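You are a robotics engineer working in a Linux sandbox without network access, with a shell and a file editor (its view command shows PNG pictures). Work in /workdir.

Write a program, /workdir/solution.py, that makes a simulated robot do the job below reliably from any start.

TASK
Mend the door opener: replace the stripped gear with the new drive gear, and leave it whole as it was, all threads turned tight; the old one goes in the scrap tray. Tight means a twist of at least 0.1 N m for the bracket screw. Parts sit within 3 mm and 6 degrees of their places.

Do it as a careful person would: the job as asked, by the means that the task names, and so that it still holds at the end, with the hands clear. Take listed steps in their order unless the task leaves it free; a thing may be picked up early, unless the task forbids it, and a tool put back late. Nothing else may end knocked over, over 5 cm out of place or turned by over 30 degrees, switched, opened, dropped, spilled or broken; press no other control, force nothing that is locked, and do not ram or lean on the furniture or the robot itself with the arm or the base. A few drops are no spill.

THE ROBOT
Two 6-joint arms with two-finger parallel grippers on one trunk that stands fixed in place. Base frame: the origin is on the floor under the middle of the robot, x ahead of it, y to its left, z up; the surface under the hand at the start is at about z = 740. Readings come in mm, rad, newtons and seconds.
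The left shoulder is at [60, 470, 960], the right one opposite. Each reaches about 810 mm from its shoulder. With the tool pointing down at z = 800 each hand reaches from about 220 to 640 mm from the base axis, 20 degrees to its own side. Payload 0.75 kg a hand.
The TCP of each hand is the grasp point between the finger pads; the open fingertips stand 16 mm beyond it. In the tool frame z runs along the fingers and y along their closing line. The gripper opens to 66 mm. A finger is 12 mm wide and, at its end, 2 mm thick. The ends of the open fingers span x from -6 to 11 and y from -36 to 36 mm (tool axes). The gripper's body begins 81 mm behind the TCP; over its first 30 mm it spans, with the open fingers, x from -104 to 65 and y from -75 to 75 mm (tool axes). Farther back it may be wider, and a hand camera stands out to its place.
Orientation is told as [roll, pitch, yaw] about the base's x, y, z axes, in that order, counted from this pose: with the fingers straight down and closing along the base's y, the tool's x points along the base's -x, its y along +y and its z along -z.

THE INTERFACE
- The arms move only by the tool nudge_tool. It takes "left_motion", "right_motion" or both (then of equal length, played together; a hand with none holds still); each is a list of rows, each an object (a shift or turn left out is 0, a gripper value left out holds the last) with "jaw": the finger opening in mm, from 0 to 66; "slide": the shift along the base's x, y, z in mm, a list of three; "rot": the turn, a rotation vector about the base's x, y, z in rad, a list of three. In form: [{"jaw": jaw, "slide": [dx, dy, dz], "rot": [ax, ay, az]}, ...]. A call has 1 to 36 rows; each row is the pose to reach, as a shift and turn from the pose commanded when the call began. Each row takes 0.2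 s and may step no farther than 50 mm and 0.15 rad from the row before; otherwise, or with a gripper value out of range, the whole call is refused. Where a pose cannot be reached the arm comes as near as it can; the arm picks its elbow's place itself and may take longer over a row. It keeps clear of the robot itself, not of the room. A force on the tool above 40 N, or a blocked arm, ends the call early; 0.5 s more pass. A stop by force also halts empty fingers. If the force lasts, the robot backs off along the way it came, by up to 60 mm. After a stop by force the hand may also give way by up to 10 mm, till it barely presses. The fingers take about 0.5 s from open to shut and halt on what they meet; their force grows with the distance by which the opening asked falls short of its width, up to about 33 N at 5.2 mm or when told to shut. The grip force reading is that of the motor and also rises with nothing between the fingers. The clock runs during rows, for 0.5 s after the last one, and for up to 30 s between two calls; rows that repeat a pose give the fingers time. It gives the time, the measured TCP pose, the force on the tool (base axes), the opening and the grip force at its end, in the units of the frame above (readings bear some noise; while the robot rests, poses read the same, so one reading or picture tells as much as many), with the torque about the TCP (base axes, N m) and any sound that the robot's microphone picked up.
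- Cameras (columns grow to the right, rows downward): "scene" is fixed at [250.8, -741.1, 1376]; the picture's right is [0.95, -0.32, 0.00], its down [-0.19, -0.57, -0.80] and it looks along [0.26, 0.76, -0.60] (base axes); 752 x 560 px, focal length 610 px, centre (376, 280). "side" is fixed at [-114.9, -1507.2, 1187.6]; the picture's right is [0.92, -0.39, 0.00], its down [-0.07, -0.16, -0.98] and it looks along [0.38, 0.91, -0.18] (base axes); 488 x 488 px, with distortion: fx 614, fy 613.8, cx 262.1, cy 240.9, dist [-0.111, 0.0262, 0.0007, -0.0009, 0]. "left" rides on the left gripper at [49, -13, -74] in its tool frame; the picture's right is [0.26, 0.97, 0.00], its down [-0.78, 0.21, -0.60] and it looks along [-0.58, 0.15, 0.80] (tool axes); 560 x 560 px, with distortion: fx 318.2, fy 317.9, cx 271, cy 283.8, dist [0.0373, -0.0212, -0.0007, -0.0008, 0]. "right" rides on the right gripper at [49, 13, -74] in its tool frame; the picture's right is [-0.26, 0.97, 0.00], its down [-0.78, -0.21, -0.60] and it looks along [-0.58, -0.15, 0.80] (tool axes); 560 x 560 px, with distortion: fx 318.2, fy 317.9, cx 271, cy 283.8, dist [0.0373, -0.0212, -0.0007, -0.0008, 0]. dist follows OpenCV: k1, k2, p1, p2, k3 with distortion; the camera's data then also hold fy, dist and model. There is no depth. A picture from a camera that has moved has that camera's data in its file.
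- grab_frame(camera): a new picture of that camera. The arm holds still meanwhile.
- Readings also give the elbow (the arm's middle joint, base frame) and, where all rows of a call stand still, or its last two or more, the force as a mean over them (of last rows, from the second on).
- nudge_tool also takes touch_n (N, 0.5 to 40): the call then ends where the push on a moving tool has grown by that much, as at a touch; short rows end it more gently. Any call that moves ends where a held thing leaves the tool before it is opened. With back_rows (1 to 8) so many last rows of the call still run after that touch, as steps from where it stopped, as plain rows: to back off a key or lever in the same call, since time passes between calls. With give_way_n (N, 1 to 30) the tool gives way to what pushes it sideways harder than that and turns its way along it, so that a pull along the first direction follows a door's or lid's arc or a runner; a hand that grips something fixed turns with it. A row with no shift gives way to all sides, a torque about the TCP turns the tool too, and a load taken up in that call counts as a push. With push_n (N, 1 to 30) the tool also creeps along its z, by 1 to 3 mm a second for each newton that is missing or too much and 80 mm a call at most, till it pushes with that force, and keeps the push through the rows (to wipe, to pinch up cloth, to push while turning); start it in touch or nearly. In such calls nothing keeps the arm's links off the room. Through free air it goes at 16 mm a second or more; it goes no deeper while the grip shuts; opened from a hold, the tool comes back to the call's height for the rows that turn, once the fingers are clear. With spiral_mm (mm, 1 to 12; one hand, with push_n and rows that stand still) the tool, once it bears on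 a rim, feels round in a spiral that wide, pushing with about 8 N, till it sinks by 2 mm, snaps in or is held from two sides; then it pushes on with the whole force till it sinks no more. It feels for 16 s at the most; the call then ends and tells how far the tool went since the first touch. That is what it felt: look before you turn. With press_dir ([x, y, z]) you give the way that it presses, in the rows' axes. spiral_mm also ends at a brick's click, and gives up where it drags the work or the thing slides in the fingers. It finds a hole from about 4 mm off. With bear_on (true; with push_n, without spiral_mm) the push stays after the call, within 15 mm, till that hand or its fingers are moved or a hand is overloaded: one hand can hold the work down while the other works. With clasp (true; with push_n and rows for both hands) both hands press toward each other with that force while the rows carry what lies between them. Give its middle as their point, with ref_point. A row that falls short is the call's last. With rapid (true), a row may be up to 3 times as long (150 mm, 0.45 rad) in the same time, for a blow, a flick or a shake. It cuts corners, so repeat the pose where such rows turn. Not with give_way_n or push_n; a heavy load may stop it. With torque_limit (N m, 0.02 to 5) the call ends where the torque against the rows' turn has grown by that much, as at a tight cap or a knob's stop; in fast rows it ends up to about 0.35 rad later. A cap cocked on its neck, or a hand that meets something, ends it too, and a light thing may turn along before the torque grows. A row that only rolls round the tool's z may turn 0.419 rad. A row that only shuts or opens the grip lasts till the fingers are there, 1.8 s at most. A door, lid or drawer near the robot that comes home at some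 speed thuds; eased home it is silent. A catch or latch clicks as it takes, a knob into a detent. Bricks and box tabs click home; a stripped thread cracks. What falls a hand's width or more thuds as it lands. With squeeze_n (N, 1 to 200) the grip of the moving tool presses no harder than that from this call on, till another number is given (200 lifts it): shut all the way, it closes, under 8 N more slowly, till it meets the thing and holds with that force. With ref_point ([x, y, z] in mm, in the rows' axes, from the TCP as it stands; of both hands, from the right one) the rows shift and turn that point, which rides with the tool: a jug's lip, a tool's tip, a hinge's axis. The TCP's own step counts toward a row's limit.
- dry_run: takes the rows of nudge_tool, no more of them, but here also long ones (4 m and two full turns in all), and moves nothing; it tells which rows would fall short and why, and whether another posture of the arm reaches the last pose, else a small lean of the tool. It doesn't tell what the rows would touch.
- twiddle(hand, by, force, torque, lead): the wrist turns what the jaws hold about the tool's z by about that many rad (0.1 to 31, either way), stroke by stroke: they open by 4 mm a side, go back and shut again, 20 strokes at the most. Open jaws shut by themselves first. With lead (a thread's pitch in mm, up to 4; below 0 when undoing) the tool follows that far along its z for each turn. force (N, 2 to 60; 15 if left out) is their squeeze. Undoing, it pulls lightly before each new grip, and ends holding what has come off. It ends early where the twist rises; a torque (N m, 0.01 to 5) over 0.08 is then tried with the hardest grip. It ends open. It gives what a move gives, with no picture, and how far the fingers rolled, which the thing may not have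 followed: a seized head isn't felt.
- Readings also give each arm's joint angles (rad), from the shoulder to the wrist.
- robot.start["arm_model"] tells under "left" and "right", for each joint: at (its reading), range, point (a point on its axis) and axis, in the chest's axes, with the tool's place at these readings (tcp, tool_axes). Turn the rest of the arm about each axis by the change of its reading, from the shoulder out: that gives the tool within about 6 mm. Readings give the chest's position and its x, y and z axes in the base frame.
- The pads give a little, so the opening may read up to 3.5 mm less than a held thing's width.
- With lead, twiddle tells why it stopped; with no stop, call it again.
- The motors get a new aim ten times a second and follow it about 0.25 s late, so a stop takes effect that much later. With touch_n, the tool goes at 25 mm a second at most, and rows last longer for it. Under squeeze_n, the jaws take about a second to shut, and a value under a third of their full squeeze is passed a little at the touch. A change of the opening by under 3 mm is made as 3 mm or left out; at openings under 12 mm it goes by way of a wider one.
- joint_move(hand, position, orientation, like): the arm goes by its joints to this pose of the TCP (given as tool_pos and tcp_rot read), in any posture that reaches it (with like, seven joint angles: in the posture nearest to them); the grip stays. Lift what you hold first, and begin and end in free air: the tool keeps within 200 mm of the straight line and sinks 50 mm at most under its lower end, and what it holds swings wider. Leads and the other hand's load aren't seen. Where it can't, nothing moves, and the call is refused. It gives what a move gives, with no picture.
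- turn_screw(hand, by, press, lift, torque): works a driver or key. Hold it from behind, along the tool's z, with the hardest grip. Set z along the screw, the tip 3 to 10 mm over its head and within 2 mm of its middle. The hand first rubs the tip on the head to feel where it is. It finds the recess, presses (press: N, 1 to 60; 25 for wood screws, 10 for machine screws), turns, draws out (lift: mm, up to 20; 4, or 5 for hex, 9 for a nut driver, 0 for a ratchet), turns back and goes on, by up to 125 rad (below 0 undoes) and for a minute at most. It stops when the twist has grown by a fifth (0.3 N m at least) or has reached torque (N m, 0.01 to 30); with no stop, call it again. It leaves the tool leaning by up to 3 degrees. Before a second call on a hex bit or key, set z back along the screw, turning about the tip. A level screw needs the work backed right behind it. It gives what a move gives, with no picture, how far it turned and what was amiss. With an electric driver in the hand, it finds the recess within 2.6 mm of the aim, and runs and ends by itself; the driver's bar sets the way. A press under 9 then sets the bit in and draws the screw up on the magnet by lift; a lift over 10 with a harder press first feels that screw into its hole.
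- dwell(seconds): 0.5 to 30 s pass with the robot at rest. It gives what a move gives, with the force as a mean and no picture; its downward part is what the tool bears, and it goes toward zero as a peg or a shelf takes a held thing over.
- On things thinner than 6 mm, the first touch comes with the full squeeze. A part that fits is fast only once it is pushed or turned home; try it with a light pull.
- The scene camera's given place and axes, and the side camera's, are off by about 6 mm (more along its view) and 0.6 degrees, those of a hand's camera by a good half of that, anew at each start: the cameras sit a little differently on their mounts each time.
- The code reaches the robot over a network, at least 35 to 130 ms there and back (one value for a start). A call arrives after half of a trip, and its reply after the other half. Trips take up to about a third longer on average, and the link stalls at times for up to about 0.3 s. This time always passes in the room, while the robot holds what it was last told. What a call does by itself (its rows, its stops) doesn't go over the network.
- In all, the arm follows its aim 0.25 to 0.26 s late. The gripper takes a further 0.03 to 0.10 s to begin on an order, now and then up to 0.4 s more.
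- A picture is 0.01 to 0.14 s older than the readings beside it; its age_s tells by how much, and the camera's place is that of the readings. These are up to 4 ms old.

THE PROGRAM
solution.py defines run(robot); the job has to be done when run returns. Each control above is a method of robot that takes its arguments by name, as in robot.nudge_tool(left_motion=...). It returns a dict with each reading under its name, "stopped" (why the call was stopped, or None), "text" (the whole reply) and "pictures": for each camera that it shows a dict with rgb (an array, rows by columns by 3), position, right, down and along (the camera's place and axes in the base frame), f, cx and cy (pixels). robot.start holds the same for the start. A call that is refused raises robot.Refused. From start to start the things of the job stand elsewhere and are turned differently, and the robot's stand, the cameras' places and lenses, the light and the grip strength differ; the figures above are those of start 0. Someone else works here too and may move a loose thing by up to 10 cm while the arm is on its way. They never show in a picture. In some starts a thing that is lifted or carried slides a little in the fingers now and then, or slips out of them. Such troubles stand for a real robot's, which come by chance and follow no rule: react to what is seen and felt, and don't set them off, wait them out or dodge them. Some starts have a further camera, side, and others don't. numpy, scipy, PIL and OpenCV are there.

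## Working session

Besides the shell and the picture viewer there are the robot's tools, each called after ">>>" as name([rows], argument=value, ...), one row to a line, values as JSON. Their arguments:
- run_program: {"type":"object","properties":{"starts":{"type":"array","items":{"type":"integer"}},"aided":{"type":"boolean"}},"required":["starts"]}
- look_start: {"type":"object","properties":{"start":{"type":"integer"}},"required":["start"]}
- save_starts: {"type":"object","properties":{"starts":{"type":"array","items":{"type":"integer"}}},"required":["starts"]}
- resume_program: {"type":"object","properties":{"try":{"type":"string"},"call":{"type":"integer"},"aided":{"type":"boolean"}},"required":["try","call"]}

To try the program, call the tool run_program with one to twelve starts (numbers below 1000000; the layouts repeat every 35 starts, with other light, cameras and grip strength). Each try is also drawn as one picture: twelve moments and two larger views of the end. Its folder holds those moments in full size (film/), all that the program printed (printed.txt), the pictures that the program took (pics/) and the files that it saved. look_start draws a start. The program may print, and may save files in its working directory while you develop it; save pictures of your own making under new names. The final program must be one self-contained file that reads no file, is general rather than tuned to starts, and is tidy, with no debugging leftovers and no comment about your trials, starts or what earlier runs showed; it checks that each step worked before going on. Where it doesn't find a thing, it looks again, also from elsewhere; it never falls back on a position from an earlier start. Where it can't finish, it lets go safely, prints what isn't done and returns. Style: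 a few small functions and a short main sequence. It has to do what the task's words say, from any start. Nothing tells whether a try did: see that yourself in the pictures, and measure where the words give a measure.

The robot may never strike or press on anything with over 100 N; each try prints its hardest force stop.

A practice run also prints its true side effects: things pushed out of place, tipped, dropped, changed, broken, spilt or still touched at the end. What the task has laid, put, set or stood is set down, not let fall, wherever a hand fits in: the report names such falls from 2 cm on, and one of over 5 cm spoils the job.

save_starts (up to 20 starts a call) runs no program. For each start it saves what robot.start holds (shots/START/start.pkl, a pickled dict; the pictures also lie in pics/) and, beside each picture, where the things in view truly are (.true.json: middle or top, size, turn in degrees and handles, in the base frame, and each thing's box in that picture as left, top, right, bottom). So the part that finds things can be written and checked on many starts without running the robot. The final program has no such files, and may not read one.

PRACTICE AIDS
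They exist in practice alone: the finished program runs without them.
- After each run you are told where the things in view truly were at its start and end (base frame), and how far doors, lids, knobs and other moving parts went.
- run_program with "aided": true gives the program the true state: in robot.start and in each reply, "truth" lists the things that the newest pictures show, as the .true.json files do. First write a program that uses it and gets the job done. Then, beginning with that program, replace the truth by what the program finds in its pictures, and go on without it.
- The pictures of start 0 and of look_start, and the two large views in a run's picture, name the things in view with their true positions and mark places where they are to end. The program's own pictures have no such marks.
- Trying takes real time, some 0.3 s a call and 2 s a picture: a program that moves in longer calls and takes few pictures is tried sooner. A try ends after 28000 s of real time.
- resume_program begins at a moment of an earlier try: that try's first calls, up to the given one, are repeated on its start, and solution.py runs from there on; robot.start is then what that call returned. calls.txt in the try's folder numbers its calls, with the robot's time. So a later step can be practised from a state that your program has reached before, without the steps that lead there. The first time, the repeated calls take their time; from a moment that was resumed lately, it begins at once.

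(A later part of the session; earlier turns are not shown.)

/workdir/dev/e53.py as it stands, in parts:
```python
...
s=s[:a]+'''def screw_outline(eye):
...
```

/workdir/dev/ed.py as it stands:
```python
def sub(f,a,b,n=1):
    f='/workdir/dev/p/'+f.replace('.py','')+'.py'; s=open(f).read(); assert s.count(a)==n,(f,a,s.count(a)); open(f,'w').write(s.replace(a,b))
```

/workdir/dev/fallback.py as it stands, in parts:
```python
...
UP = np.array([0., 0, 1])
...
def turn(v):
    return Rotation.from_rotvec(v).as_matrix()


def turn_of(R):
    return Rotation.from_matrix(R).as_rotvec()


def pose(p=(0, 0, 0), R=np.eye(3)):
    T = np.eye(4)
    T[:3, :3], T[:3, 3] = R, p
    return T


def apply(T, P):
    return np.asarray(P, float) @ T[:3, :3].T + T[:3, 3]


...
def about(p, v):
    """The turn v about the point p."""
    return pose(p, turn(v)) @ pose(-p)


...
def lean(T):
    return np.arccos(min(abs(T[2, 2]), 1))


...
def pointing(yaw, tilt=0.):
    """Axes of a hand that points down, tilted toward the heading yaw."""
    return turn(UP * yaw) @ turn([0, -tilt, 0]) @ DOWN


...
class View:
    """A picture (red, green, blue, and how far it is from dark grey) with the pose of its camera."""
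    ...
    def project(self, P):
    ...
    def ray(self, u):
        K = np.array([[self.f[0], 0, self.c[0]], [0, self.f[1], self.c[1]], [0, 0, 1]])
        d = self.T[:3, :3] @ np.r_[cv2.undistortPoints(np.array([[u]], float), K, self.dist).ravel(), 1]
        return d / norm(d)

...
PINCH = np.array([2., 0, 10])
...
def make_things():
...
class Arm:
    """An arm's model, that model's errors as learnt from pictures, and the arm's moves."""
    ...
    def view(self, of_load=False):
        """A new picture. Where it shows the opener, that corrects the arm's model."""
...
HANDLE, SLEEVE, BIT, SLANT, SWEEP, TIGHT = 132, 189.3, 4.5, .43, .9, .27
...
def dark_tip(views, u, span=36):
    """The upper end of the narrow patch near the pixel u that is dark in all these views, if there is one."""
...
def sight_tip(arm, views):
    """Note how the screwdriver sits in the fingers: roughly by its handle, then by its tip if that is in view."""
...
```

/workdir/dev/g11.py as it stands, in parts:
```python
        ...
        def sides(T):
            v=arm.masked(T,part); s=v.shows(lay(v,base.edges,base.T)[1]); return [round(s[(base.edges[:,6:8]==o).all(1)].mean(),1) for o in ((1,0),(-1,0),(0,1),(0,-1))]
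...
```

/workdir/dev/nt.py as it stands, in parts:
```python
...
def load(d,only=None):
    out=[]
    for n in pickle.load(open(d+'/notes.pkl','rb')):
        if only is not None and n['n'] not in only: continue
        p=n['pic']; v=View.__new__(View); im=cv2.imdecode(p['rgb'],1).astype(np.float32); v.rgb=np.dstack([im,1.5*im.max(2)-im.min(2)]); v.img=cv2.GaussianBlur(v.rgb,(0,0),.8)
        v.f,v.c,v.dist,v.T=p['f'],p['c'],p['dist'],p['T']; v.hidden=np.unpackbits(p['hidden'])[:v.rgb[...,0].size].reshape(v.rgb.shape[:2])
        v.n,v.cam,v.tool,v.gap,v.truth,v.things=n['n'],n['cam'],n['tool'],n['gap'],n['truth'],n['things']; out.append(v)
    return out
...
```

```bash
cd /workdir/dev; python3 pp.py 132 1108 900 903 910 948 951 954 957 963; cat p/c_arm.py
```

```text
# ---------------------------------------------------------------- the arms

TIPS = np.array([3.5, 0, 16])
FINGERS = np.array([(2, 28, 8, 9), (2, -28, 8, 9), (2, 0, 8, 9), (0, 38, -30, 22), (0, -38, -30, 22)], float)
BODY = np.array([(0, 50, -85, 28), (0, -50, -85, 28), (47, 0, -84, 25), (-80, 0, -105, 28), (-45, 0, -110, 28),
                 (0, 0, -135, 45), (0, 0, -195, 42)], float)


def finger_outline(gap):
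    parts = []
    for s in (-1, 1):
        near, far = np.array([8.9, s * (gap / 2 + 1.3), 16]), np.array([-1.2, s * gap / 2, 16])
        back, flank = np.array([-14.7, s * 4.1, -40]), np.array([4., s * 9.05, -20])
        parts += [line(far + [1, 0, 0], far + [9, 0, 0], (0, -s, 0), -LIGHT, 0, .5),
                  line(far + .05 * back, far + .9 * back, (0, -s, 0), -LIGHT, 0, 2.5),
                  line(near + .1 * flank, near + .8 * flank, (1, 0, .5), -LIGHT, 0, 1.6)]
    return np.vstack(parts)


def finger_bulk(gap, side):
    corners = np.array([(-1.2, 0, 16), (8.9, 0, 16), (8.9, 1.5, 16), (-27, 7, -55), (17, 7, -55), (18, 24, -30),
                        (-20, 40, -45)])
    return (corners + [0, gap / 2, 0]) * [1, side, 1]


class Arm:
    """An arm's model, that model's errors as learnt from pictures, and the arm's moves."""
    JOINTS = [0, 1, 3, 4, 5, 6]
    FRICTION = np.array([.003, .015, .003, .002, .002, .002])
    SLACK = np.array([0, 0, .35, .4, .8, 0])  # the share of a joint's lag that it makes up once the arm moves
    REACH, LOWEST = 592, 1.2

    def __init__(self, bench, name):
        self.bench, self.name, self.side = bench, name, 1 if name == 'left' else -1
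        model, chest = bench.now['arm_model'][name], np.array(bench.now['chest position'])
        self.zero, axes, points = (np.array(model[key])[self.JOINTS] for key in ('at', 'axis', 'point'))
        self.axes, self.points = axes / norm(axes, axis=1)[:, None], points + chest
        self.rest = pose(model['tcp'] + chest, turn(turn_of(np.transpose(model['tool_axes']))))
        self.shoulder = self.points[1]
        self.picture = bench.now['pictures'][name]
        self.mount = inv(self.reading()) @ View(self.picture).T
        self.bias, self.doubt = np.zeros(9), spread(.02, .04, .04, .06, .05, .02, 10, 10, 4)
        self.sag, self.seen_at = np.array([0, .018, .006, 0, 0, 0]), self.joints()
        self.aim, self.load = None, None
        self.home = pose((300, 400 * self.side, 1060), pointing(0))

    def get(self, key):
        return np.array(self.bench.now[f'{self.name}_{key}'])

    def joints(self):
        return self.get('joint angles')[self.JOINTS]

    def wrist(self):
        return self.joints()[5] * np.sign(self.axes[5] @ self.rest[:3, 2])

    def reading(self):
        return pose(self.get('tool_pos'), Rotation.from_euler('xyz', self.get('tcp_rot')).as_matrix() @ DOWN)

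    def forward(self, q):
        """The model's tool pose and Jacobian at the joint angles q."""
        T, axes, points = np.eye(4), [], []
        for axis, point, R in zip(self.axes, self.points, turn(self.axes * (q - self.zero)[:, None])):
            axes.append(T[:3, :3] @ axis)
            points.append(apply(T, point))
            T = T @ pose(point - R @ point, R)
        T = T @ self.rest
        return T, np.vstack([np.cross(axes, T[:3, 3] - points).T, np.transpose(axes)])

    def reading_at(self, q):
        return self.forward(q)[0] @ inv(self.forward(self.joints())[0]) @ self.reading()

    @staticmethod
    def without(J, joint, gap):
        """The turns of the other joints that close the gap; the tool's lean gives way."""
        weight = np.array([1, 1, 1, 30, 30, 30.])
        return np.linalg.lstsq(np.delete(J, joint, 1) * weight[:, None], gap * weight, rcond=None)[0]

    def joints_at(self, reading, q):
        T = reading @ inv(self.reading()) @ self.forward(self.joints())[0]
        for _ in range(60):
            now, J = self.forward(q)
            d = np.linalg.solve(J, gap_to(now, T))
            if q[2] + d[2] < .1:
                d = np.insert(self.without(J, 2, gap_to(now, T) - J[:, 2] * (.1 - q[2])), 2, .1 - q[2])
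            q = q + d / max(1., abs(d).max() / .3)
            if abs(d).max() < 1e-5:
                break
        return q

    def true(self, q=None):
        """Where the tool really is at the joint readings q."""
        return pose(self.bias[6:]) @ self.reading_at((self.joints() if q is None else q) + self.bias[:6])

    def solve(self, T, q, shoulder=None):
        """Joint readings near q for the true pose T, if need be with the shoulder's angle given."""
        q = self.joints_at(pose(-self.bias[6:]) @ T, q + self.bias[:6]) - self.bias[:6]
        if shoulder is not None or q[1] > self.LOWEST:
            q[1] = shoulder or self.LOWEST
            for _ in range(4):
                q += np.insert(self.without(self.forward(q + self.bias[:6])[1], 1, gap_to(self.true(q), T)), 1, 0)
        return q

    # seeing

    def calibrate(self, least):
        """Correct the camera's mount from the outline of the fingers."""
        view, E = View(self.bench.picture(self.name), self.mount), finger_outline(self.get('finger_gap'))
        doubt = spread(5, 5, 5, .005, .005, .005)
        T, good, _ = best_fit(fit(view, E, np.eye(4), PINCH, doubt, pose(p), (7, 5, 3, 2, 2), 4)
                              for p in itertools.product(range(-10, 11, 4), repeat=3))
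        say('calibrate', self.name, T[:3, 3], good)  #D
        if good > least:
            self.mount = inv(T) @ self.mount
        return good > least

    def masked(self, tool, load):
        """The last picture as a view from this pose of the tool, less what the fingers and the load hide."""
        view = View(self.picture, tool @ self.mount)
        for side in (-1, 1):
            view = view.without(apply(tool, finger_bulk(self.get('finger_gap'), side)))
        return view.without(apply(tool @ load.held, load.hull)) if load else view

    def view(self, of_load=False):
        """A new picture. Where it shows the opener, that corrects the arm's model."""
        self.picture, where = self.bench.picture(self.name), self.bench.opener.T
        view = self.masked(self.true(), self.load)
        blur = np.inf if where is None else self.locate(view, self.bench.landmarks(), where)
        view = self.masked(self.true(), None if of_load else self.load)
        view.located, view.sharp = blur < np.inf, blur < 1.2
        self.bench.note(self, view)  #D
        return view

    def locate(self, view, E, where):
        """Correct the model from the outline E, known to stand at where. Gives the doubt left about the hand."""
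        q, tool = self.joints(), self.true()
        drift = .0005 + abs(q - self.seen_at)[[0, 1, 2, 2, 2, 5]] * [.012, .012, .012, .012, .012, .0024]
        doubt = self.doubt + spread(*drift, .2, .2, .2)
        H = np.hstack([self.forward(q + self.bias[:6])[1], np.eye(6)[:, :3]])
        S = H @ doubt @ H.T + spread(.1, .1, .1, .001, .001, .001)
        guesses = sweep(view, E, where, 60, 3, 4) if np.trace(S[:3, :3]) > 16 else []
        T, good, left = best_fit(fit(view, E, where, tool[:3, 3], S, guess) for guess in guesses + [where])
        target, gain = where @ inv(T) @ tool, doubt @ H.T @ inv(S)
        say('  locate', self.name, gap_to(tool, target)[:3], np.degrees(gap_to(tool, target)[3:]), good, np.sqrt(np.diag(left))[:3])  #D
        if good < min(.42 + norm(gap_to(tool, target) * np.repeat([.015, 8], 3)), .75):
            return np.inf
        for _ in range(3):
            self.bias = self.bias + gain @ gap_to(self.true(), target)
        self.doubt, self.seen_at = doubt - gain @ (S - left) @ gain.T, q
        return np.sqrt(np.diag(left)[:2].max())

    # planning

    def stretch(self, T):
        """From the shoulder to the wrist."""
        return T[:3, 3] - 200 * T[:3, 2] - self.shoulder

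    def elbow(self, T):
        """From the shoulder to the elbow."""
        v = self.stretch(T)
        rise = UP - v * v[2] / (v @ v)
        return v / 2 + rise / norm(rise) * np.sqrt(max(303 ** 2 - v @ v / 4, 0))

    def crook(self, T):
        """How far the hand is bent in from the forearm's line. A straight wrist is hard to steer."""
        v = self.stretch(T)
        return ((v - self.elbow(T)) / 303 - T[:3, 2])[:2] @ v[:2] / norm(v[:2])

    def twist(self, T):
        """The hand's yaw, counted from the arm's own heading."""
        return heading(turn(-UP * heading(self.stretch(T))) @ np.cross(T[:3, 1], UP))

    def between(self, A, B, shares):
        """Poses on the straight way from A to B, turning the way that the wrist can."""
        yaw = UP * (self.twist(B) - self.twist(A) + heading(self.stretch(B)) - heading(self.stretch(A)))
        rest = turn_of(turn(-yaw) @ B[:3, :3] @ A[:3, :3].T)
        return [pose(A[:3, 3] * (1 - s) + B[:3, 3] * s, turn(yaw * s) @ turn(rest * s) @ A[:3, :3]) for s in shares]

    def within_reach(self, T, spare=12):
        v = self.stretch(T)
        excess = 1 - np.sqrt((self.REACH - spare) ** 2 - v[2] ** 2) / norm(v[:2])
        return pose(-max(excess, 0) * v * [1, 1, 0]) @ T

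    def clearance(self, T, whole=True):
        """How far the forearm and the hand stay from all things; if whole, also the fingers and their load."""
        balls = np.vstack([BODY, FINGERS]) if whole else BODY
        if whole and self.load:
            margin = np.full(len(self.load.bulk), self.load.askew * max(self.load.patch) / 4)
            balls = np.vstack([balls, np.c_[apply(self.load.held, self.load.bulk), margin]])
        P = np.vstack([apply(T, balls[:, :3]), self.shoulder + np.linspace(self.stretch(T), self.elbow(T), 7)])
        return (self.bench.distance(P, self.load) - np.r_[balls[:, 3], np.full(7, 32)]).min()

    def room(self, T, whole=True):
        return min(self.clearance(T, whole), 3 * (self.REACH - norm(self.stretch(T))), norm(T[:2, 3]) - 215)

    def over(self, T, least=30):
        """The lowest pose above T from which the hand can move sideways."""
        return next((raised(T, h) for h in range(least, 220, 5) if self.clearance(raised(T, h)) > 10), raised(T, least))

    def route(self, A, B):
        """The lowest clear way from A to B. It may be as tight as an end is, but only close to that end."""
        def lift(T):
            enough = min(15, *(room - 1 + .25 * norm((T - P)[:2, 3]) for P, room in ends))
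            heights = np.arange(0, max(1120 - T[2, 3], 1), 8)
            return next((h for h in heights if self.clearance(self.within_reach(raised(T, h))) > enough), heights[-1])

        ends, d = [(T, self.clearance(T)) for T in (A, B)], gap_to(A, self.between(A, B, [.5])[0])
        poses = self.between(A, B, np.linspace(0, 1, 3 + int(norm(d[:3]) / 7 + norm(d[3:]) / .08)))
        lifts, corners = maximum_filter1d([lift(T) for T in poses], 3), [0]
        while corners[-1] < len(poses) - 1:
            rises = lifts[corners[-1] + 1:] - lifts[corners[-1]]
            corners.append(len(poses) - 1 - np.argmax((rises / np.arange(1, len(rises) + 1))[::-1]))
        say('  route', self.name, A[:3, 3].round(), [raised(poses[k], lifts[k])[:3, 3].round() for k in corners if lifts[k]], B[:3, 3].round())  #D
        return [self.within_reach(raised(poses[k], lifts[k])) for k in corners if lifts[k]] + [B]

    # moving

    def sync(self):
        """Command the pose that the arm is in, so that the commanded pose is known."""
        self.aim = self.reading_at(self.joints() - self.sag)
        self.bench.call('joint_move', hand=self.name, position=self.aim[:3, 3].tolist(),
                        orientation=Rotation.from_matrix(self.aim[:3, :3] @ DOWN).as_euler('xyz').tolist(),
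                        like=np.insert(self.joints(), 2, 0).tolist())

    def send(self, steps, jaw=None, **options):
        """Play shifts and turns from the commanded pose. Tells whether they ran to their end."""
        grip = {} if jaw is None else {'jaw': jaw}
        rows = [dict(slide=d[:3].tolist(), rot=d[3:].tolist(), **grip) for d in steps]
        reply = self.bench.call('nudge_tool', **{self.name + '_motion': rows}, **options)
        stopped = reply['stopped'] or 'out of reach' in reply['text']
        self.aim = moved(self.aim, steps[-1])
        if stopped:
            say('STOPPED', stopped, self.true()[:3, 3], self.get('finger_gap'))  #D
            self.sync()
        return not stopped

    def go(self, T, step=25., stiff=False, free=True, bear=0.):
        """Move straight to the true pose T, leading each joint by its sag and friction, and the shoulder by bear."""
        start, now = self.joints(), self.true()
        half = self.between(now, T, [.5])[0]
        bend = abs(self.solve(T, start)[2] - start[2])
        n = 1 + int(max(norm(gap_to(now, T)[:3]) / step, norm(gap_to(now, half)[3:]) / .055, bend / .06))
        shares = np.r_[.5, 1:n, n - .3, n - .08, n] / n if n > 1 else [1]
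        aims, q, way = [], start, np.zeros(6)
        for P in self.between(now, T, shares):
            last, q = q, self.solve(P, q, start[1] if stiff else None)
            way = np.clip(way + (q - last) / .004, -1, 1)
            aims.append(self.reading_at(q - self.sag + self.FRICTION * way + [0, bear, 0, 0, 0, 0]))
        if not self.follow(aims + aims[-1:]):
            return False
        if free:
            off = self.joints() - self.joints_at(self.aim, self.joints())
            slid = (abs(way) == 1) & ((self.joints() - start) * way > .005)
            stuck = np.clip(self.sag, off - self.FRICTION, off + self.FRICTION)
            seen = np.where(slid, off + self.FRICTION * way, stuck)
            self.sag = self.sag + .3 * (seen - self.sag)
        return True

    def follow(self, aims):
        d = gap_to(self.aim, aims[0])
        n = int(max(norm(d[:3]) / 45, norm(d[3:]) / .14)) + 1
        aims = [moved(self.aim, d * k / n) for k in range(1, n)] + aims
        return all(self.send([gap_to(self.aim, A) for A in aims[k:k + 24]]) for k in range(0, len(aims), 24))

    def settle(self, T, tolerance=1., tries=3):
        for _ in range(tries):
            d = gap_to(self.true(), T)
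            if norm(d[:3] * [1, 1, .6]) > tolerance or norm(d[3:]) > .025:
                self.go(T, stiff=abs(self.solve(T, self.joints())[1] - self.joints()[1]) < .015)

    def travel(self, T):
        """Go to T round all that is known to stand in the way. The other arm makes room first."""
        for arm in self.bench.arms:
            if arm is not self and arm.true()[1, 3] * arm.side < 350:
                arm.travel_alone(arm.home)
        self.bench.working = self
        self.travel_alone(T)

    def travel_alone(self, T):
        for stop in self.route(self.true(), T):
            if not self.go(stop, 25 if self.load else 35):
                raise Missed(f'the {self.name} arm was stopped on its way')

    def roll(self, angle, sink=0):
        """Bear down by sink and turn the hand, while the wrist keeps the fingertips in place."""
        steps, wrist = [], apply(self.aim, (0, 0, -200))
        for a in np.linspace(0, angle, int(abs(angle) / .4) + 2):
            T = self.aim @ level((0, 0, 0), a)
            swing = np.cross(apply(T, TIPS) - wrist, apply(self.aim, TIPS) - wrist) / 216 ** 2
            steps.append(gap_to(self.aim, raised(about(wrist, swing) @ T, -sink)))
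        self.send(steps)

    def jaw(self, gap, rows=2, **options):
        return self.send([np.zeros(6)] * rows, gap, **options)

    def holds(self):
        return self.get('finger_gap') > self.load.width - 6

    def check_grip(self):
        if not self.holds():
            raise Missed(f'the {self.load.name} is not in the hand')

    def land(self, point, goal, clear, depth, tolerance=.5):
        """Sink by the shoulder alone while the wrist steers a point of the hand over the goal.

        The point stays clear above the goal until it is centred; then it is led to that depth below it.
        An early touch ends the move.
        """
        for left in range(20, -1, -1):
            q, tool, step = self.joints(), self.true(), np.zeros(6)
            J, aim = self.forward(q + self.bias[:6])[1], self.joints_at(self.aim, q)
            J = J[:3] + np.cross(J[3:].T, tool[:3, :3] @ point).T
            miss = goal - apply(tool, point) + np.r_[J[:2] @ (self.SLACK * (q - aim - self.sag)), 0]
            say('    land', -miss)  #D
            centred = bool(not left or norm(miss[:2]) < tolerance and -miss[2] < clear + 1.5)
            step[1] = (miss[2] - depth if centred else np.clip(miss[2] + clear, -4, 0)) / J[2, 1]
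            step[3:5] = np.linalg.solve(J[:2, 3:5], miss[:2] - .7 * J[:2, 1] * step[1] if centred else .8 * miss[:2])
            self.follow([self.reading_at(aim + step * share) for share in (.25, .5, .75) * centred + (1, 1, 1)])
            if self.load:
                self.check_grip()
            if centred or self.get('ft_force')[2] > 16:
                say('    landed', apply(self.true(), point) - goal, self.get('ft_force'), 20 - left)  #D
                return

    def rock(self, width):
        y = self.true()[:3, 1]
        self.send([np.r_[width * (np.cross(y, UP) * np.sin(a) + .4 * y * np.sin(2 * a)),
                         self.load.play * (UP * np.sin(2 * a) + .3 * y * np.sin(3 * a))]
                   for a in np.linspace(0, 2 * np.pi, 17)[1:]])

    def ease(self, T, way, rocks=6):
        """Go up (way 1) or down to T in short steps, and rock the load where it binds. Tells whether it got there."""
        stalls, left = 0, way * (T - self.true())[2, 3]
        while left > 4.5 and stalls <= rocks and self.holds():
            self.go(raised(T, -way * max(left - 14, -3)), 5, free=False)
            say('   ease', gap_to(T, self.true())[:3], self.get('ft_force'))  #D
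            if way * (T - self.true())[2, 3] > max(left - 4, 4.5):
                stalls += 1
                if stalls <= rocks:
                    self.rock(2 + .7 * stalls)
                    say('    rock', gap_to(T, self.true())[:3], self.get('ft_force'))  #D
            left = way * (T - self.true())[2, 3]
        self.check_grip()
        return left < 4.5

    def seek(self, T):
        """Push the load lightly down to T, feeling round for the way where it bears on a rim. Gives the way left."""
        stalls, left = 0, np.inf
        while left > 4.5 and stalls < 3 and self.get('finger_gap') > self.load.width - 2.5:
            self.bench.call('nudge_tool', **{self.name + '_motion': [{}, {}]}, push_n=6, spiral_mm=5,
                            press_dir=[0, 0, -1])
            say('   seek', gap_to(T, self.true())[:3], self.get('ft_force'), str(self.bench.now['stopped'])[29:90], self.bench.now.get('heard'))  #D
            self.sync()
            self.check_grip()
            left, was = (self.true() - T)[2, 3], left
            stalls += left > was - 4
        return left

    def press(self, T, force):
        """Push down in small steps until the tool bears that force, something snaps home, or it is well below T."""
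        for _ in range(force):
            if self.get('ft_force')[2] > force or 'snap' in self.bench.heard or (T - self.true())[2, 3] > 4:
                break
            self.send([np.r_[-3 * UP, 0, 0, 0]])
```

View /workdir/dev/a.png

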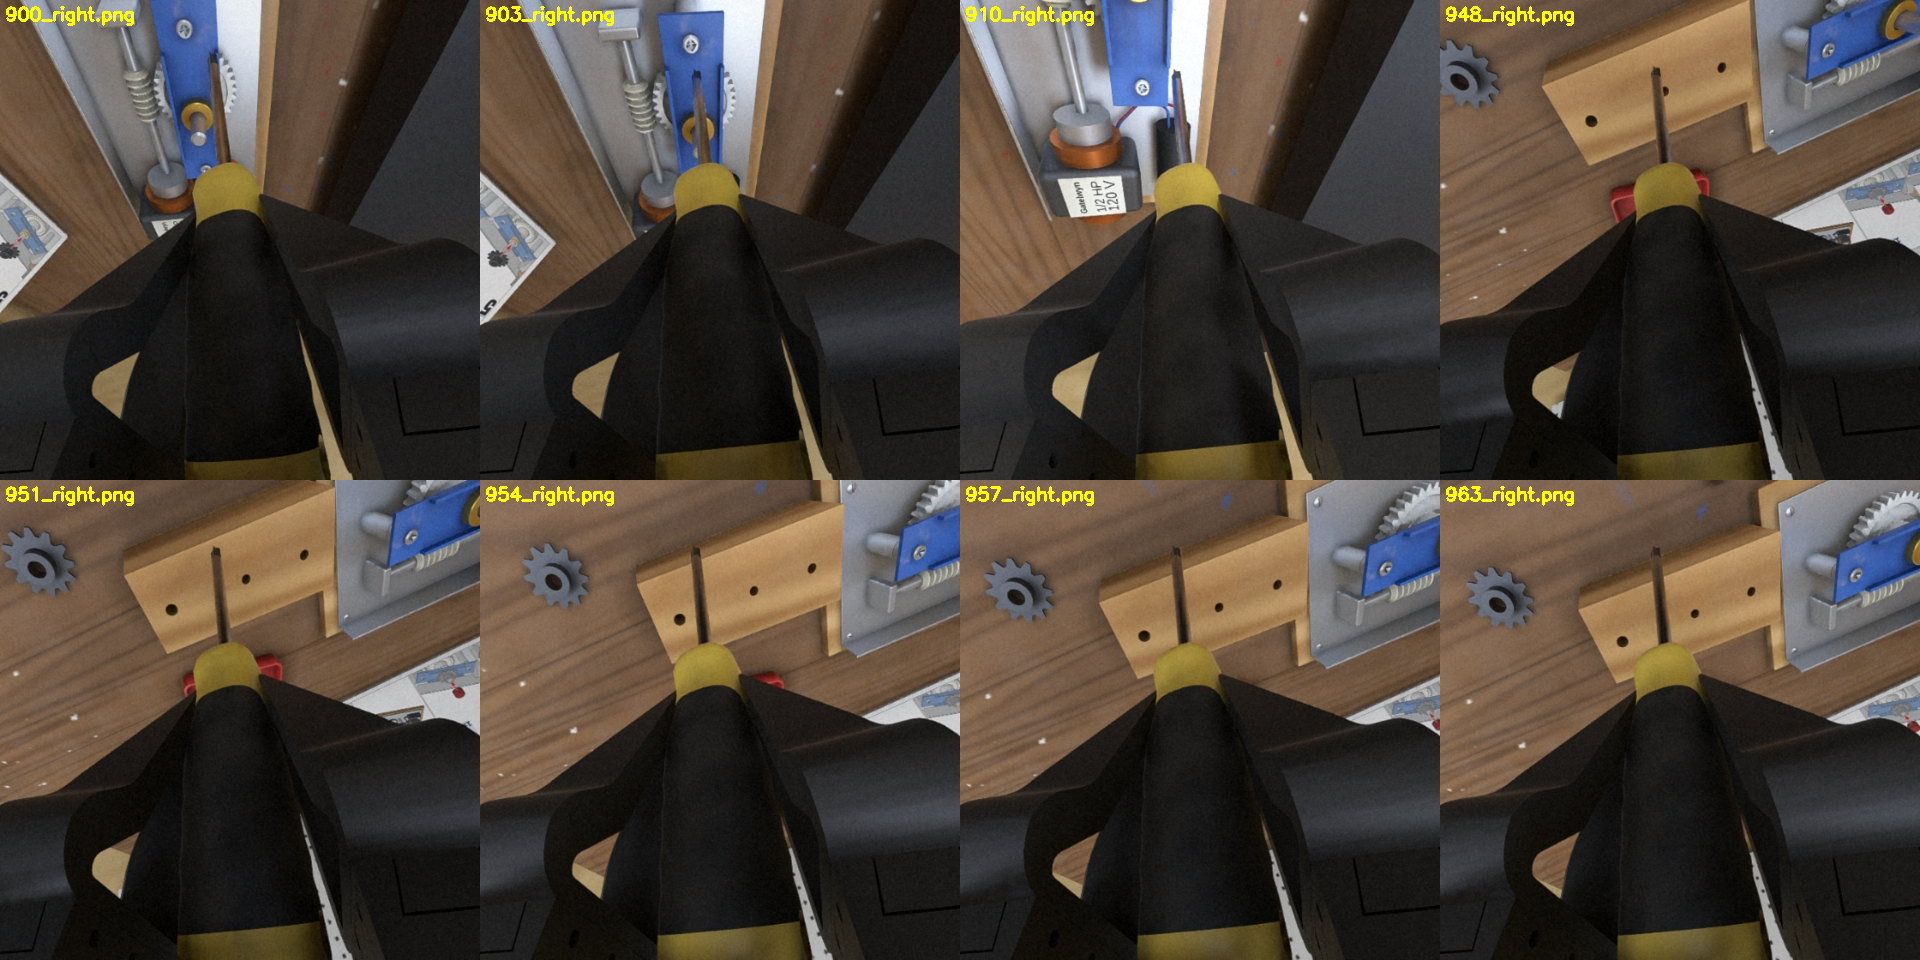

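```bash
cd /workdir/dev; sed -n 1,175p p/a_vision.py | grep -n "class View" -A75 | cut -c1-170; ls ../runs/132_start1108/pics | grep right.png | sort -n | head -8; cat ../runs/132_start1108/pics/900_right.json; grep -n "driver" p/b_things.py; ls ../runs/132_start1108/pics | head -4
```

```text
108:class View:
109-    """A picture (red, green, blue, and how far it is from dark grey) with the pose of its camera."""
110-
111-    def __init__(self, picture, T=None):
112-        rgb = np.asarray(picture['rgb'], np.float32)
113-        self.rgb = np.dstack([rgb, 1.5 * rgb.max(2) - rgb.min(2)])
114-        self.img = cv2.GaussianBlur(self.rgb, (0, 0), .8)
115-        self.f = np.array([picture['f'], picture.get('fy', picture['f'])])
116-        self.c = np.array([picture['cx'], picture['cy']]) - .5
117-        self.dist = np.array(picture.get('dist', np.zeros(5)), float)
118-        axes = turn(turn_of(np.array([picture['right'], picture['down'], picture['along']]).T))
119-        self.T = pose(picture['position'], axes) if T is None else T
120-        self.hidden = np.zeros(self.rgb.shape[:2], np.uint8)
121-
122-    def coarser(self, p, grain):
123-        """This view with pixels of at least grain mm at the point p."""
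124-        size = min(round(len(self.rgb) * norm(p - self.T[:3, 3]) / self.f[0] / grain), len(self.rgb))
125-        view, k = copy.copy(self), size / len(self.rgb)
126-        view.rgb, view.hidden = (cv2.resize(a, None, fx=k, fy=k, interpolation=cv2.INTER_AREA)
127-                                 for a in (self.rgb, self.hidden))
128-        view.img, view.f, view.c = cv2.GaussianBlur(view.rgb, (0, 0), 1.), self.f * k, (self.c + .5) * k - .5
129-        return view
130-
131-    def project(self, P):
132-        q = (P - self.T[:3, 3]) @ self.T[:3, :3]
133-        x, y = np.moveaxis(q[..., :2] / np.maximum(q[..., 2:], 1.), -1, 0)
134-        k1, k2, p1, p2, _ = self.dist
135-        r = np.minimum(x * x + y * y, 2.)
136-        g = 1 + k1 * r + k2 * r * r
137-        return self.c + self.f * np.stack([x * g + 2 * p1 * x * y + p2 * (r + 2 * x * x),
138-                                           y * g + 2 * p2 * x * y + p1 * (r + 2 * y * y)], -1)
139-
140-    def ray(self, u):
141-        K = np.array([[self.f[0], 0, self.c[0]], [0, self.f[1], self.c[1]], [0, 0, 1]])
142-        d = self.T[:3, :3] @ np.r_[cv2.undistortPoints(np.array([[u]], float), K, self.dist).ravel(), 1]
143-        return d / norm(d)
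144-
145-    def colour(self, u):
146-        m = np.asarray(u, np.float32)
147-        return cv2.remap(self.img, m[..., 0], m[..., 1], cv2.INTER_LINEAR, borderMode=cv2.BORDER_REPLICATE)
148-
149-    def shows(self, u):
150-        h, w = self.hidden.shape
151-        x, y = np.clip(u[..., 0], 0, w - 1).astype(int), np.clip(u[..., 1], 0, h - 1).astype(int)
152-        return (x > 2) & (x < w - 3) & (y > 2) & (y < h - 3) & (self.hidden[y, x] == 0)
153-
154-    def without(self, P):
155-        """This view with all that lies behind the points P left out."""
156-        view, hull = copy.copy(self), cv2.convexHull(np.clip(self.project(P), -3000, 3000).astype(np.int32))
157-        view.hidden = cv2.polylines(cv2.fillConvexPoly(self.hidden.copy(), hull, 1), [hull], True, 1, 9)
158-        return view
159-
160-    def plan(self, z):
161-        """Red, green and blue on the map's cells at the height z; zero where nothing is seen."""
162-        u = self.project(np.dstack([MAP, np.full(MAP.shape[:2], z)]))
163-        return np.moveaxis(self.colour(u)[..., :3] * self.shows(u)[..., None], -1, 0)
164-
165-    def patches(self, colour, z, size, bridge=6):
166-        """Level poses of the patches of a colour that measure about size at the height z."""
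167-        mask = cv2.morphologyEx(colour(*self.plan(z)).astype(np.uint8), cv2.MORPH_OPEN, np.ones((3, 3)))
168-        mask = cv2.morphologyEx(mask, cv2.MORPH_CLOSE, np.ones((bridge // 2, bridge // 2)))
169-        for contour in cv2.findContours(mask, cv2.RETR_EXTERNAL, cv2.CHAIN_APPROX_SIMPLE)[0]:
170-            middle, sides, angle = cv2.minAreaRect(MAP[contour[:, 0, 1], contour[:, 0, 0]].astype(np.float32))
171-            ratio = np.sort(sides) / np.sort(size)
172-            if ratio.min() > .55 and ratio.max() < 1.9:
173-                yield level([*middle, z], np.radians(angle + 90 * (sides[0] > sides[1])))
174-
175-
000_right.png
012_right.png
025_right.png
029_right.png
033_right.png
038_right.png
059_right.png
069_right.png
{"position": [339.1, -166.2, 1032.9], "right": [-0.9948, 0.0031, 0.1015], "down": [0.087, 0.5424, 0.8356], "along": [-0.0524, 0.8401, -0.5399], "f": 318.2, "cx": 271.0, "cy": 283.8, "fy": 317.9, "dist": [0.0373, -0.0212, -0.0007, -0.0008, 0], "model": "radial", "age_s": 0.029}107:        block=Thing('screwdriver block', (70, 162, 70), np.vstack([oblong(35, 81, 70, PALE, 0, 3), *holes]), yellow,
109:        driver=Thing('screwdriver', (44, 44, 207), None, yellow, (0, 0, 195), width=24, play=.1, patch=(207, 44),
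000_left.json
000_left.png
000_right.json
000_right.png
```

```bash
cd /workdir/dev; cat > w1.py <<'E'
import glob,json,cv2,numpy as np,sys
src='\n\n'.join(open(f).read() for f in sorted(glob.glob('p/[a-y]_*.py')))
exec(src); np.set_printoptions(precision=2,suppress=True,linewidth=200)
def say(*a): print('   ',*a)
def tell(*a): pass
def pic(d,n):
    p=json.load(open(f'{d}/pics/{n:03d}_right.json')); p['rgb']=cv2.imread(f'{d}/pics/{n:03d}_right.png')[...,::-1]; return p
class A:
    calibrate=Arm.calibrate
    name='right'
    def get(s,k): return 66.
    def true(s): return s.tool
class B: pass
def setup(d,n):
    a=A(); a.bench=B(); a.bench.picture=lambda name: pic(d,n)
    R=np.array([[-.26,.97,0],[-.78,-.21,-.6],[-.58,-.15,.8]]).T
    a.mount=pose((49,13,-74),turn(turn_of(R))); a.calibrate(.7)
    a.load=make_things()['driver']; a.load.held=inv(pose(UP*HANDLE,pointing(0,SLANT))@pose((-2,0,0))); a.load.collar=None
    a.tool=np.eye(4); return a
if __name__=='__main__':
    d='../runs/132_start1108'; a=setup(d,12)
    for g in ((866,869),(900,903),(948,951),(948,951,954,957),(960,963)):
        V=[View(pic(d,n),a.mount) for n in g]
        print(g,sight_tip(a,V),V[-1].project(apply(a.load.held,UP*BIT)),lean(DOWN4@a.load.held) if 'DOWN4' in globals() else lean(a.load.held))
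E
python3 w1.py
```

```text
    calibrate right [-7.07 -0.92  2.15] 1.0
    collar 0.16004427756831868 0 [ 57.03   0.   119.98]
    dark [247.46  71.89] [10 23] 0.618612
    tip [ 49.15  -0.   123.59] [ 49.15  -0.   123.59]
(866, 869) True [247.45  71.87] 0.3595269078106127
    collar 0.14383987556440947 0 [ 42.26  -0.   126.21]
    dark [216.92 119.08] [4 4] 0.5617781
    tip [ 31.17 -23.96 127.04] [ 31.17 -23.96 127.04]
(900, 903) True [217.8  120.49] 0.2857940838563335
    collar 0.1440944001418662 -10.25 [ 16.83 -21.96 119.58]
    dark [256.73 142.69] [ 7 47] 0.32069224
(948, 951) False [228.17 148.52] 0.21802040234804232
    collar 0.1390051879074868 0 [ 14.77 -21.96 119.84]
    dark [256.03 138.35] [ 9 54] 0.31622556
(948, 951, 954, 957) False [229.39 151.98] 0.21043260311619852
    collar 0.14016700907654983 0 [ 15.24 -21.96 119.78]
    dark [255.32 129.5 ] [10 63] 0.253579
(960, 963) False [229.11 151.19] 0.21204337456770475
```

```bash
cd /workdir/dev; cat > w2.py <<'E'
import glob,re,numpy as np
R=[]
for f in sorted(glob.glob('../runs/*/say.txt')):
    if int(f.split('/')[2][:3])<80: continue
    L=open(f).read().splitlines()
    for a,b in zip(L,L[1:]):
        if ' dark ' in a and ' tip [' in b:
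            x=[float(v) for v in re.findall(r'-?\d+\.?\d*',a)]; y=[float(v) for v in re.findall(r'-?\d+\.?\d*',b)]
            if len(x)==7: R.append((f.split('/')[2],x[0],x[2:],y[2:5]))
Y=np.array([r[3][1] for r in R]); H=np.array([r[2][3] for r in R])
print(len(R),np.percentile(Y,[0,1,5,50,95,99,100]),np.percentile(H,[0,1,5,50,95,99,100]))
for r in R:
    if abs(r[3][1])>4 or r[2][3]<9: print(r)
E
python3 w2.py | head -60
```

```text
435 [-2.21   -1.163  -0.129   0.77    1.593   2.0098  2.67  ] [ 7.    8.    9.   10.   39.3  46.66 55.  ]
('080_start363', 729.0, [234.84, 21.16, 8.0, 8.0, 0.5442072], [59.19, -0.6, 117.42])
('080_start365', 716.0, [240.83, 60.06, 9.0, 8.0, 0.5844422], [47.88, 0.25, 122.8])
('080_start365', 746.0, [239.67, 54.71, 9.0, 7.0, 0.5303816], [50.24, 0.47, 121.89])
('081_start374', 789.0, [250.24, 58.4, 10.0, 8.0, 0.52708715], [47.96, 0.65, 123.42])
('081_start384', 723.0, [239.44, 36.56, 10.0, 8.0, 0.55694306], [54.89, 0.91, 120.02])
('081_start384', 764.0, [237.68, 33.54, 10.0, 7.0, 0.5835788], [56.13, 0.5, 119.47])
('082_start384', 780.0, [242.65, 51.39, 9.0, 8.0, 0.50545764], [49.16, 0.44, 122.59])
('083_start404', 909.0, [244.92, 50.95, 9.0, 8.0, 0.5933677], [52.33, 1.74, 121.19])
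('086_start404', 807.0, [244.71, 49.24, 7.0, 8.0, 0.55070776], [52.91, 1.1, 131.78])
('086_start404', 849.0, [248.06, 57.79, 8.0, 8.0, 0.5716612], [48.97, 1.63, 133.35])
('086_start404', 886.0, [248.02, 61.9, 8.0, 8.0, 0.5573488], [47.23, 1.03, 134.0])
('087_start407', 864.0, [249.35, 61.2, 8.0, 8.0, 0.551475], [49.48, 1.0, 122.07])
('087_start409', 752.0, [248.85, 33.21, 9.0, 8.0, 0.5800335], [56.77, 2.67, 128.78])
('087_start414', 743.0, [241.53, 63.06, 7.0, 8.0, 0.5372438], [49.32, 0.57, 120.85])
('093_start440', 980.0, [244.34, 60.79, 8.0, 8.0, 0.51979333], [48.99, 1.53, 121.56])
('095_start452', 843.0, [248.95, 71.52, 8.0, 7.0, 0.61365324], [43.58, 0.89, 125.25])
('095_start452', 884.0, [249.46, 71.16, 8.0, 8.0, 0.53877014], [43.65, 1.21, 125.23])
('095_start453', 1119.0, [245.1, 52.97, 9.0, 8.0, 0.5185425], [49.0, 0.31, 130.77])
('098_start455', 806.0, [249.19, 52.57, 8.0, 7.0, 0.60691553], [47.35, 0.42, 124.59])
('098_start455', 898.0, [247.75, 48.4, 9.0, 8.0, 0.5461132], [49.11, 0.27, 123.87])
('103_start1049', 1291.0, [252.45, 68.86, 8.0, 8.0, 0.53731155], [46.12, 0.51, 124.14])
```

```bash
cd /workdir/dev; cat > w3.py <<'E'
from ed import sub
sub('h_driver','''def sight_tip(arm, views):
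    """Note how the screwdriver sits in the fingers: roughly by its handle, then by its tip if that is in view."""
''','''def aligned(view, T, pinch, u):
    """The screwdriver's pose T, swung about the pinch until its tip shows at the pixel u."""
    eye, bit = view.T[:3, 3], apply(T, UP * BIT)
    axis = pinch - eye - view.ray(u) * ((bit - eye) @ T[:3, 2]) / (view.ray(u) @ T[:3, 2])
    return about(pinch, np.cross((pinch - bit) / norm(pinch - bit), axis / norm(axis))) @ T


def sight_tip(arm, views):
    """Note how the screwdriver sits in the fingers: roughly by its handle, then by its tip if that is in view.

    The more views there are, the wider the tip is sought. The fingers keep it from swinging to their sides.
    """
''')
sub('h_driver','''    now, eye = tool @ driver.held, view.T[:3, 3]
    pinch, bit = apply(tool, PINCH), apply(now, UP * BIT)
    u = dark_tip(views, view.project(bit))
    if u is None:
        return view.project(bit)[1] < 10
    axis = pinch - eye - view.ray(u) * ((bit - eye) @ now[:3, 2]) / (view.ray(u) @ now[:3, 2])
    driver.held = inv(tool) @ about(pinch, np.cross((pinch - bit) / norm(pinch - bit), axis / norm(axis))) @ now
    say('tip', driver.held[:3, 3], (arm.true() @ driver.held)[:3, 3]); tell(arm.bench, 'screwdriver')  #D
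    return True
''','''    expected = view.project(apply(tool @ driver.held, UP * BIT))
    for rows in (0, -40, 40)[:len(views) - 1]:
        u = dark_tip(views, expected + (0, rows))
        held = None if u is None else inv(tool) @ aligned(view, tool @ driver.held, apply(tool, PINCH), u)
        if held is not None and abs(held[1, 3]) < 6:
            driver.held = held
            say('tip', driver.held[:3, 3], (arm.true() @ driver.held)[:3, 3]); tell(arm.bench, 'screwdriver')  #D
            return True
    return expected[1] < 10
''')
sub('h_driver',"if np.ptp(end[:, 0]) < 17 and end[0, 1] > max(at[0] - 12, 0) and soft[at] < .8 * around[at]:","if np.ptp(end[:, 0]) < 17 and len(end) > 24 and end[0, 1] > max(at[0] - 12, 0) and soft[at] < .8 * around[at]:")
sub('h_driver',"np.ptp(patch, axis=0), soft[at] / around[at])  #D","np.ptp(patch, axis=0), soft[at] / around[at], len(end))  #D")
E
cat ed.py; python3 w3.py; python3 w1.py
```

```text
def sub(f,a,b,n=1):
    f='/workdir/dev/p/'+f.replace('.py','')+'.py'; s=open(f).read(); assert s.count(a)==n,(f,a,s.count(a)); open(f,'w').write(s.replace(a,b))
    calibrate right [-7.07 -0.92  2.15] 1.0
    collar 0.16004427756831868 0 [ 57.03   0.   119.98]
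    dark [247.46  71.89] [10 23] 0.618612 105
    tip [ 49.15  -0.   123.59] [ 49.15  -0.   123.59]
(866, 869) True [247.45  71.87] 0.3595269078106127
    collar 0.14383987556440947 0 [ 42.26  -0.   126.21]
    dark [216.92 119.08] [4 4] 0.5617781 24
(900, 903) False [251.54  86.31] 0.29957062052324324
    collar 0.14947984611120194 0 [ 44.67  -0.   125.34]
    dark [251.94  85.29] [ 8 36] 0.44643345 86
    tip [ 42.68   0.36 126.06] [ 42.68   0.36 126.06]
(948, 951) True [251.94  85.24] 0.3032474728599433
    collar 0.14923942706384416 0 [ 42.58   0.36 126.09]
    dark [251.85  85.42] [10 40] 0.42935148 93
    tip [ 42.61   0.29 126.08] [ 42.61   0.29 126.08]
(948, 951, 954, 957) True [251.85  85.42] 0.3026523937754689
    collar 0.1501165099269521 0 [ 42.99   0.29 125.95]
    dark [251.17  82.48] [44 43] 0.44877255 128
(960, 963) False [251.64  84.65] 0.3058974985209513
```

```bash
cd /workdir/dev; python3 - <<'E'
from ed import sub
sub('h_driver','len(end) > 24','len(end) > 30')
E
python3 w1.py | grep '^('; python3 mp.py final; python3 lint.py | grep -v nodoc; awk 'length>120' ../solution.py; cp ../solution.py final_133.py; cp -r p p_133; diff final_132.py final_133.py
```

```text
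(866, 869) True [247.45  71.87] 0.3595269078106127
(900, 903) False [251.54  86.31] 0.29957062052324324
(948, 951) True [251.94  85.24] 0.3032474728599433
(948, 951, 954, 957) True [251.85  85.42] 0.3026523937754689
(960, 963) False [251.64  84.65] 0.3058974985209513
unused def run
red 176 unused ['b']
blue 180 unused ['g']
set_down 1160 unused ['part']
[(27, 'make_things'), (24, 'survey'), (23, 'take_screw'), (23, 'stand_driver'), (22, 'spin'), (22, 'free_spot'), (22, 'fit'), (21, 'go'), (19, 'take'), (19, 'land'), (18, 'tighten'), (18, 'take_driver')] 178
1493c1493
<     if np.ptp(end[:, 0]) < 17 and end[0, 1] > max(at[0] - 12, 0) and soft[at] < .8 * around[at]:
---
>     if np.ptp(end[:, 0]) < 17 and len(end) > 30 and end[0, 1] > max(at[0] - 12, 0) and soft[at] < .8 * around[at]:
1513a1514,1520
> def aligned(view, T, pinch, u):
>     """The screwdriver's pose T, swung about the pinch until its tip shows at the pixel u."""
>     eye, bit = view.T[:3, 3], apply(T, UP * BIT)
>     axis = pinch - eye - view.ray(u) * ((bit - eye) @ T[:3, 2]) / (view.ray(u) @ T[:3, 2])
>     return about(pinch, np.cross((pinch - bit) / norm(pinch - bit), axis / norm(axis))) @ T
> 
> 
1515c1522,1525
<     """Note how the screwdriver sits in the fingers: roughly by its handle, then by its tip if that is in view."""
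---
>     """Note how the screwdriver sits in the fingers: roughly by its handle, then by its tip if that is in view.
> 
>     The more views there are, the wider the tip is sought. The fingers keep it from swinging to their sides.
>     """
1520,1527c1530,1537
<     now, eye = tool @ driver.held, view.T[:3, 3]
<     pinch, bit = apply(tool, PINCH), apply(now, UP * BIT)
<     u = dark_tip(views, view.project(bit))
<     if u is None:
<         return view.project(bit)[1] < 10
<     axis = pinch - eye - view.ray(u) * ((bit - eye) @ now[:3, 2]) / (view.ray(u) @ now[:3, 2])
<     driver.held = inv(tool) @ about(pinch, np.cross((pinch - bit) / norm(pinch - bit), axis / norm(axis))) @ now
<     return True
---
>     expected = view.project(apply(tool @ driver.held, UP * BIT))
>     for rows in (0, -40, 40)[:len(views) - 1]:
>         u = dark_tip(views, expected + (0, rows))
>         held = None if u is None else inv(tool) @ aligned(view, tool @ driver.held, apply(tool, PINCH), u)
>         if held is not None and abs(held[1, 3]) < 6:
>             driver.held = held
>             return True
>     return expected[1] < 10
```

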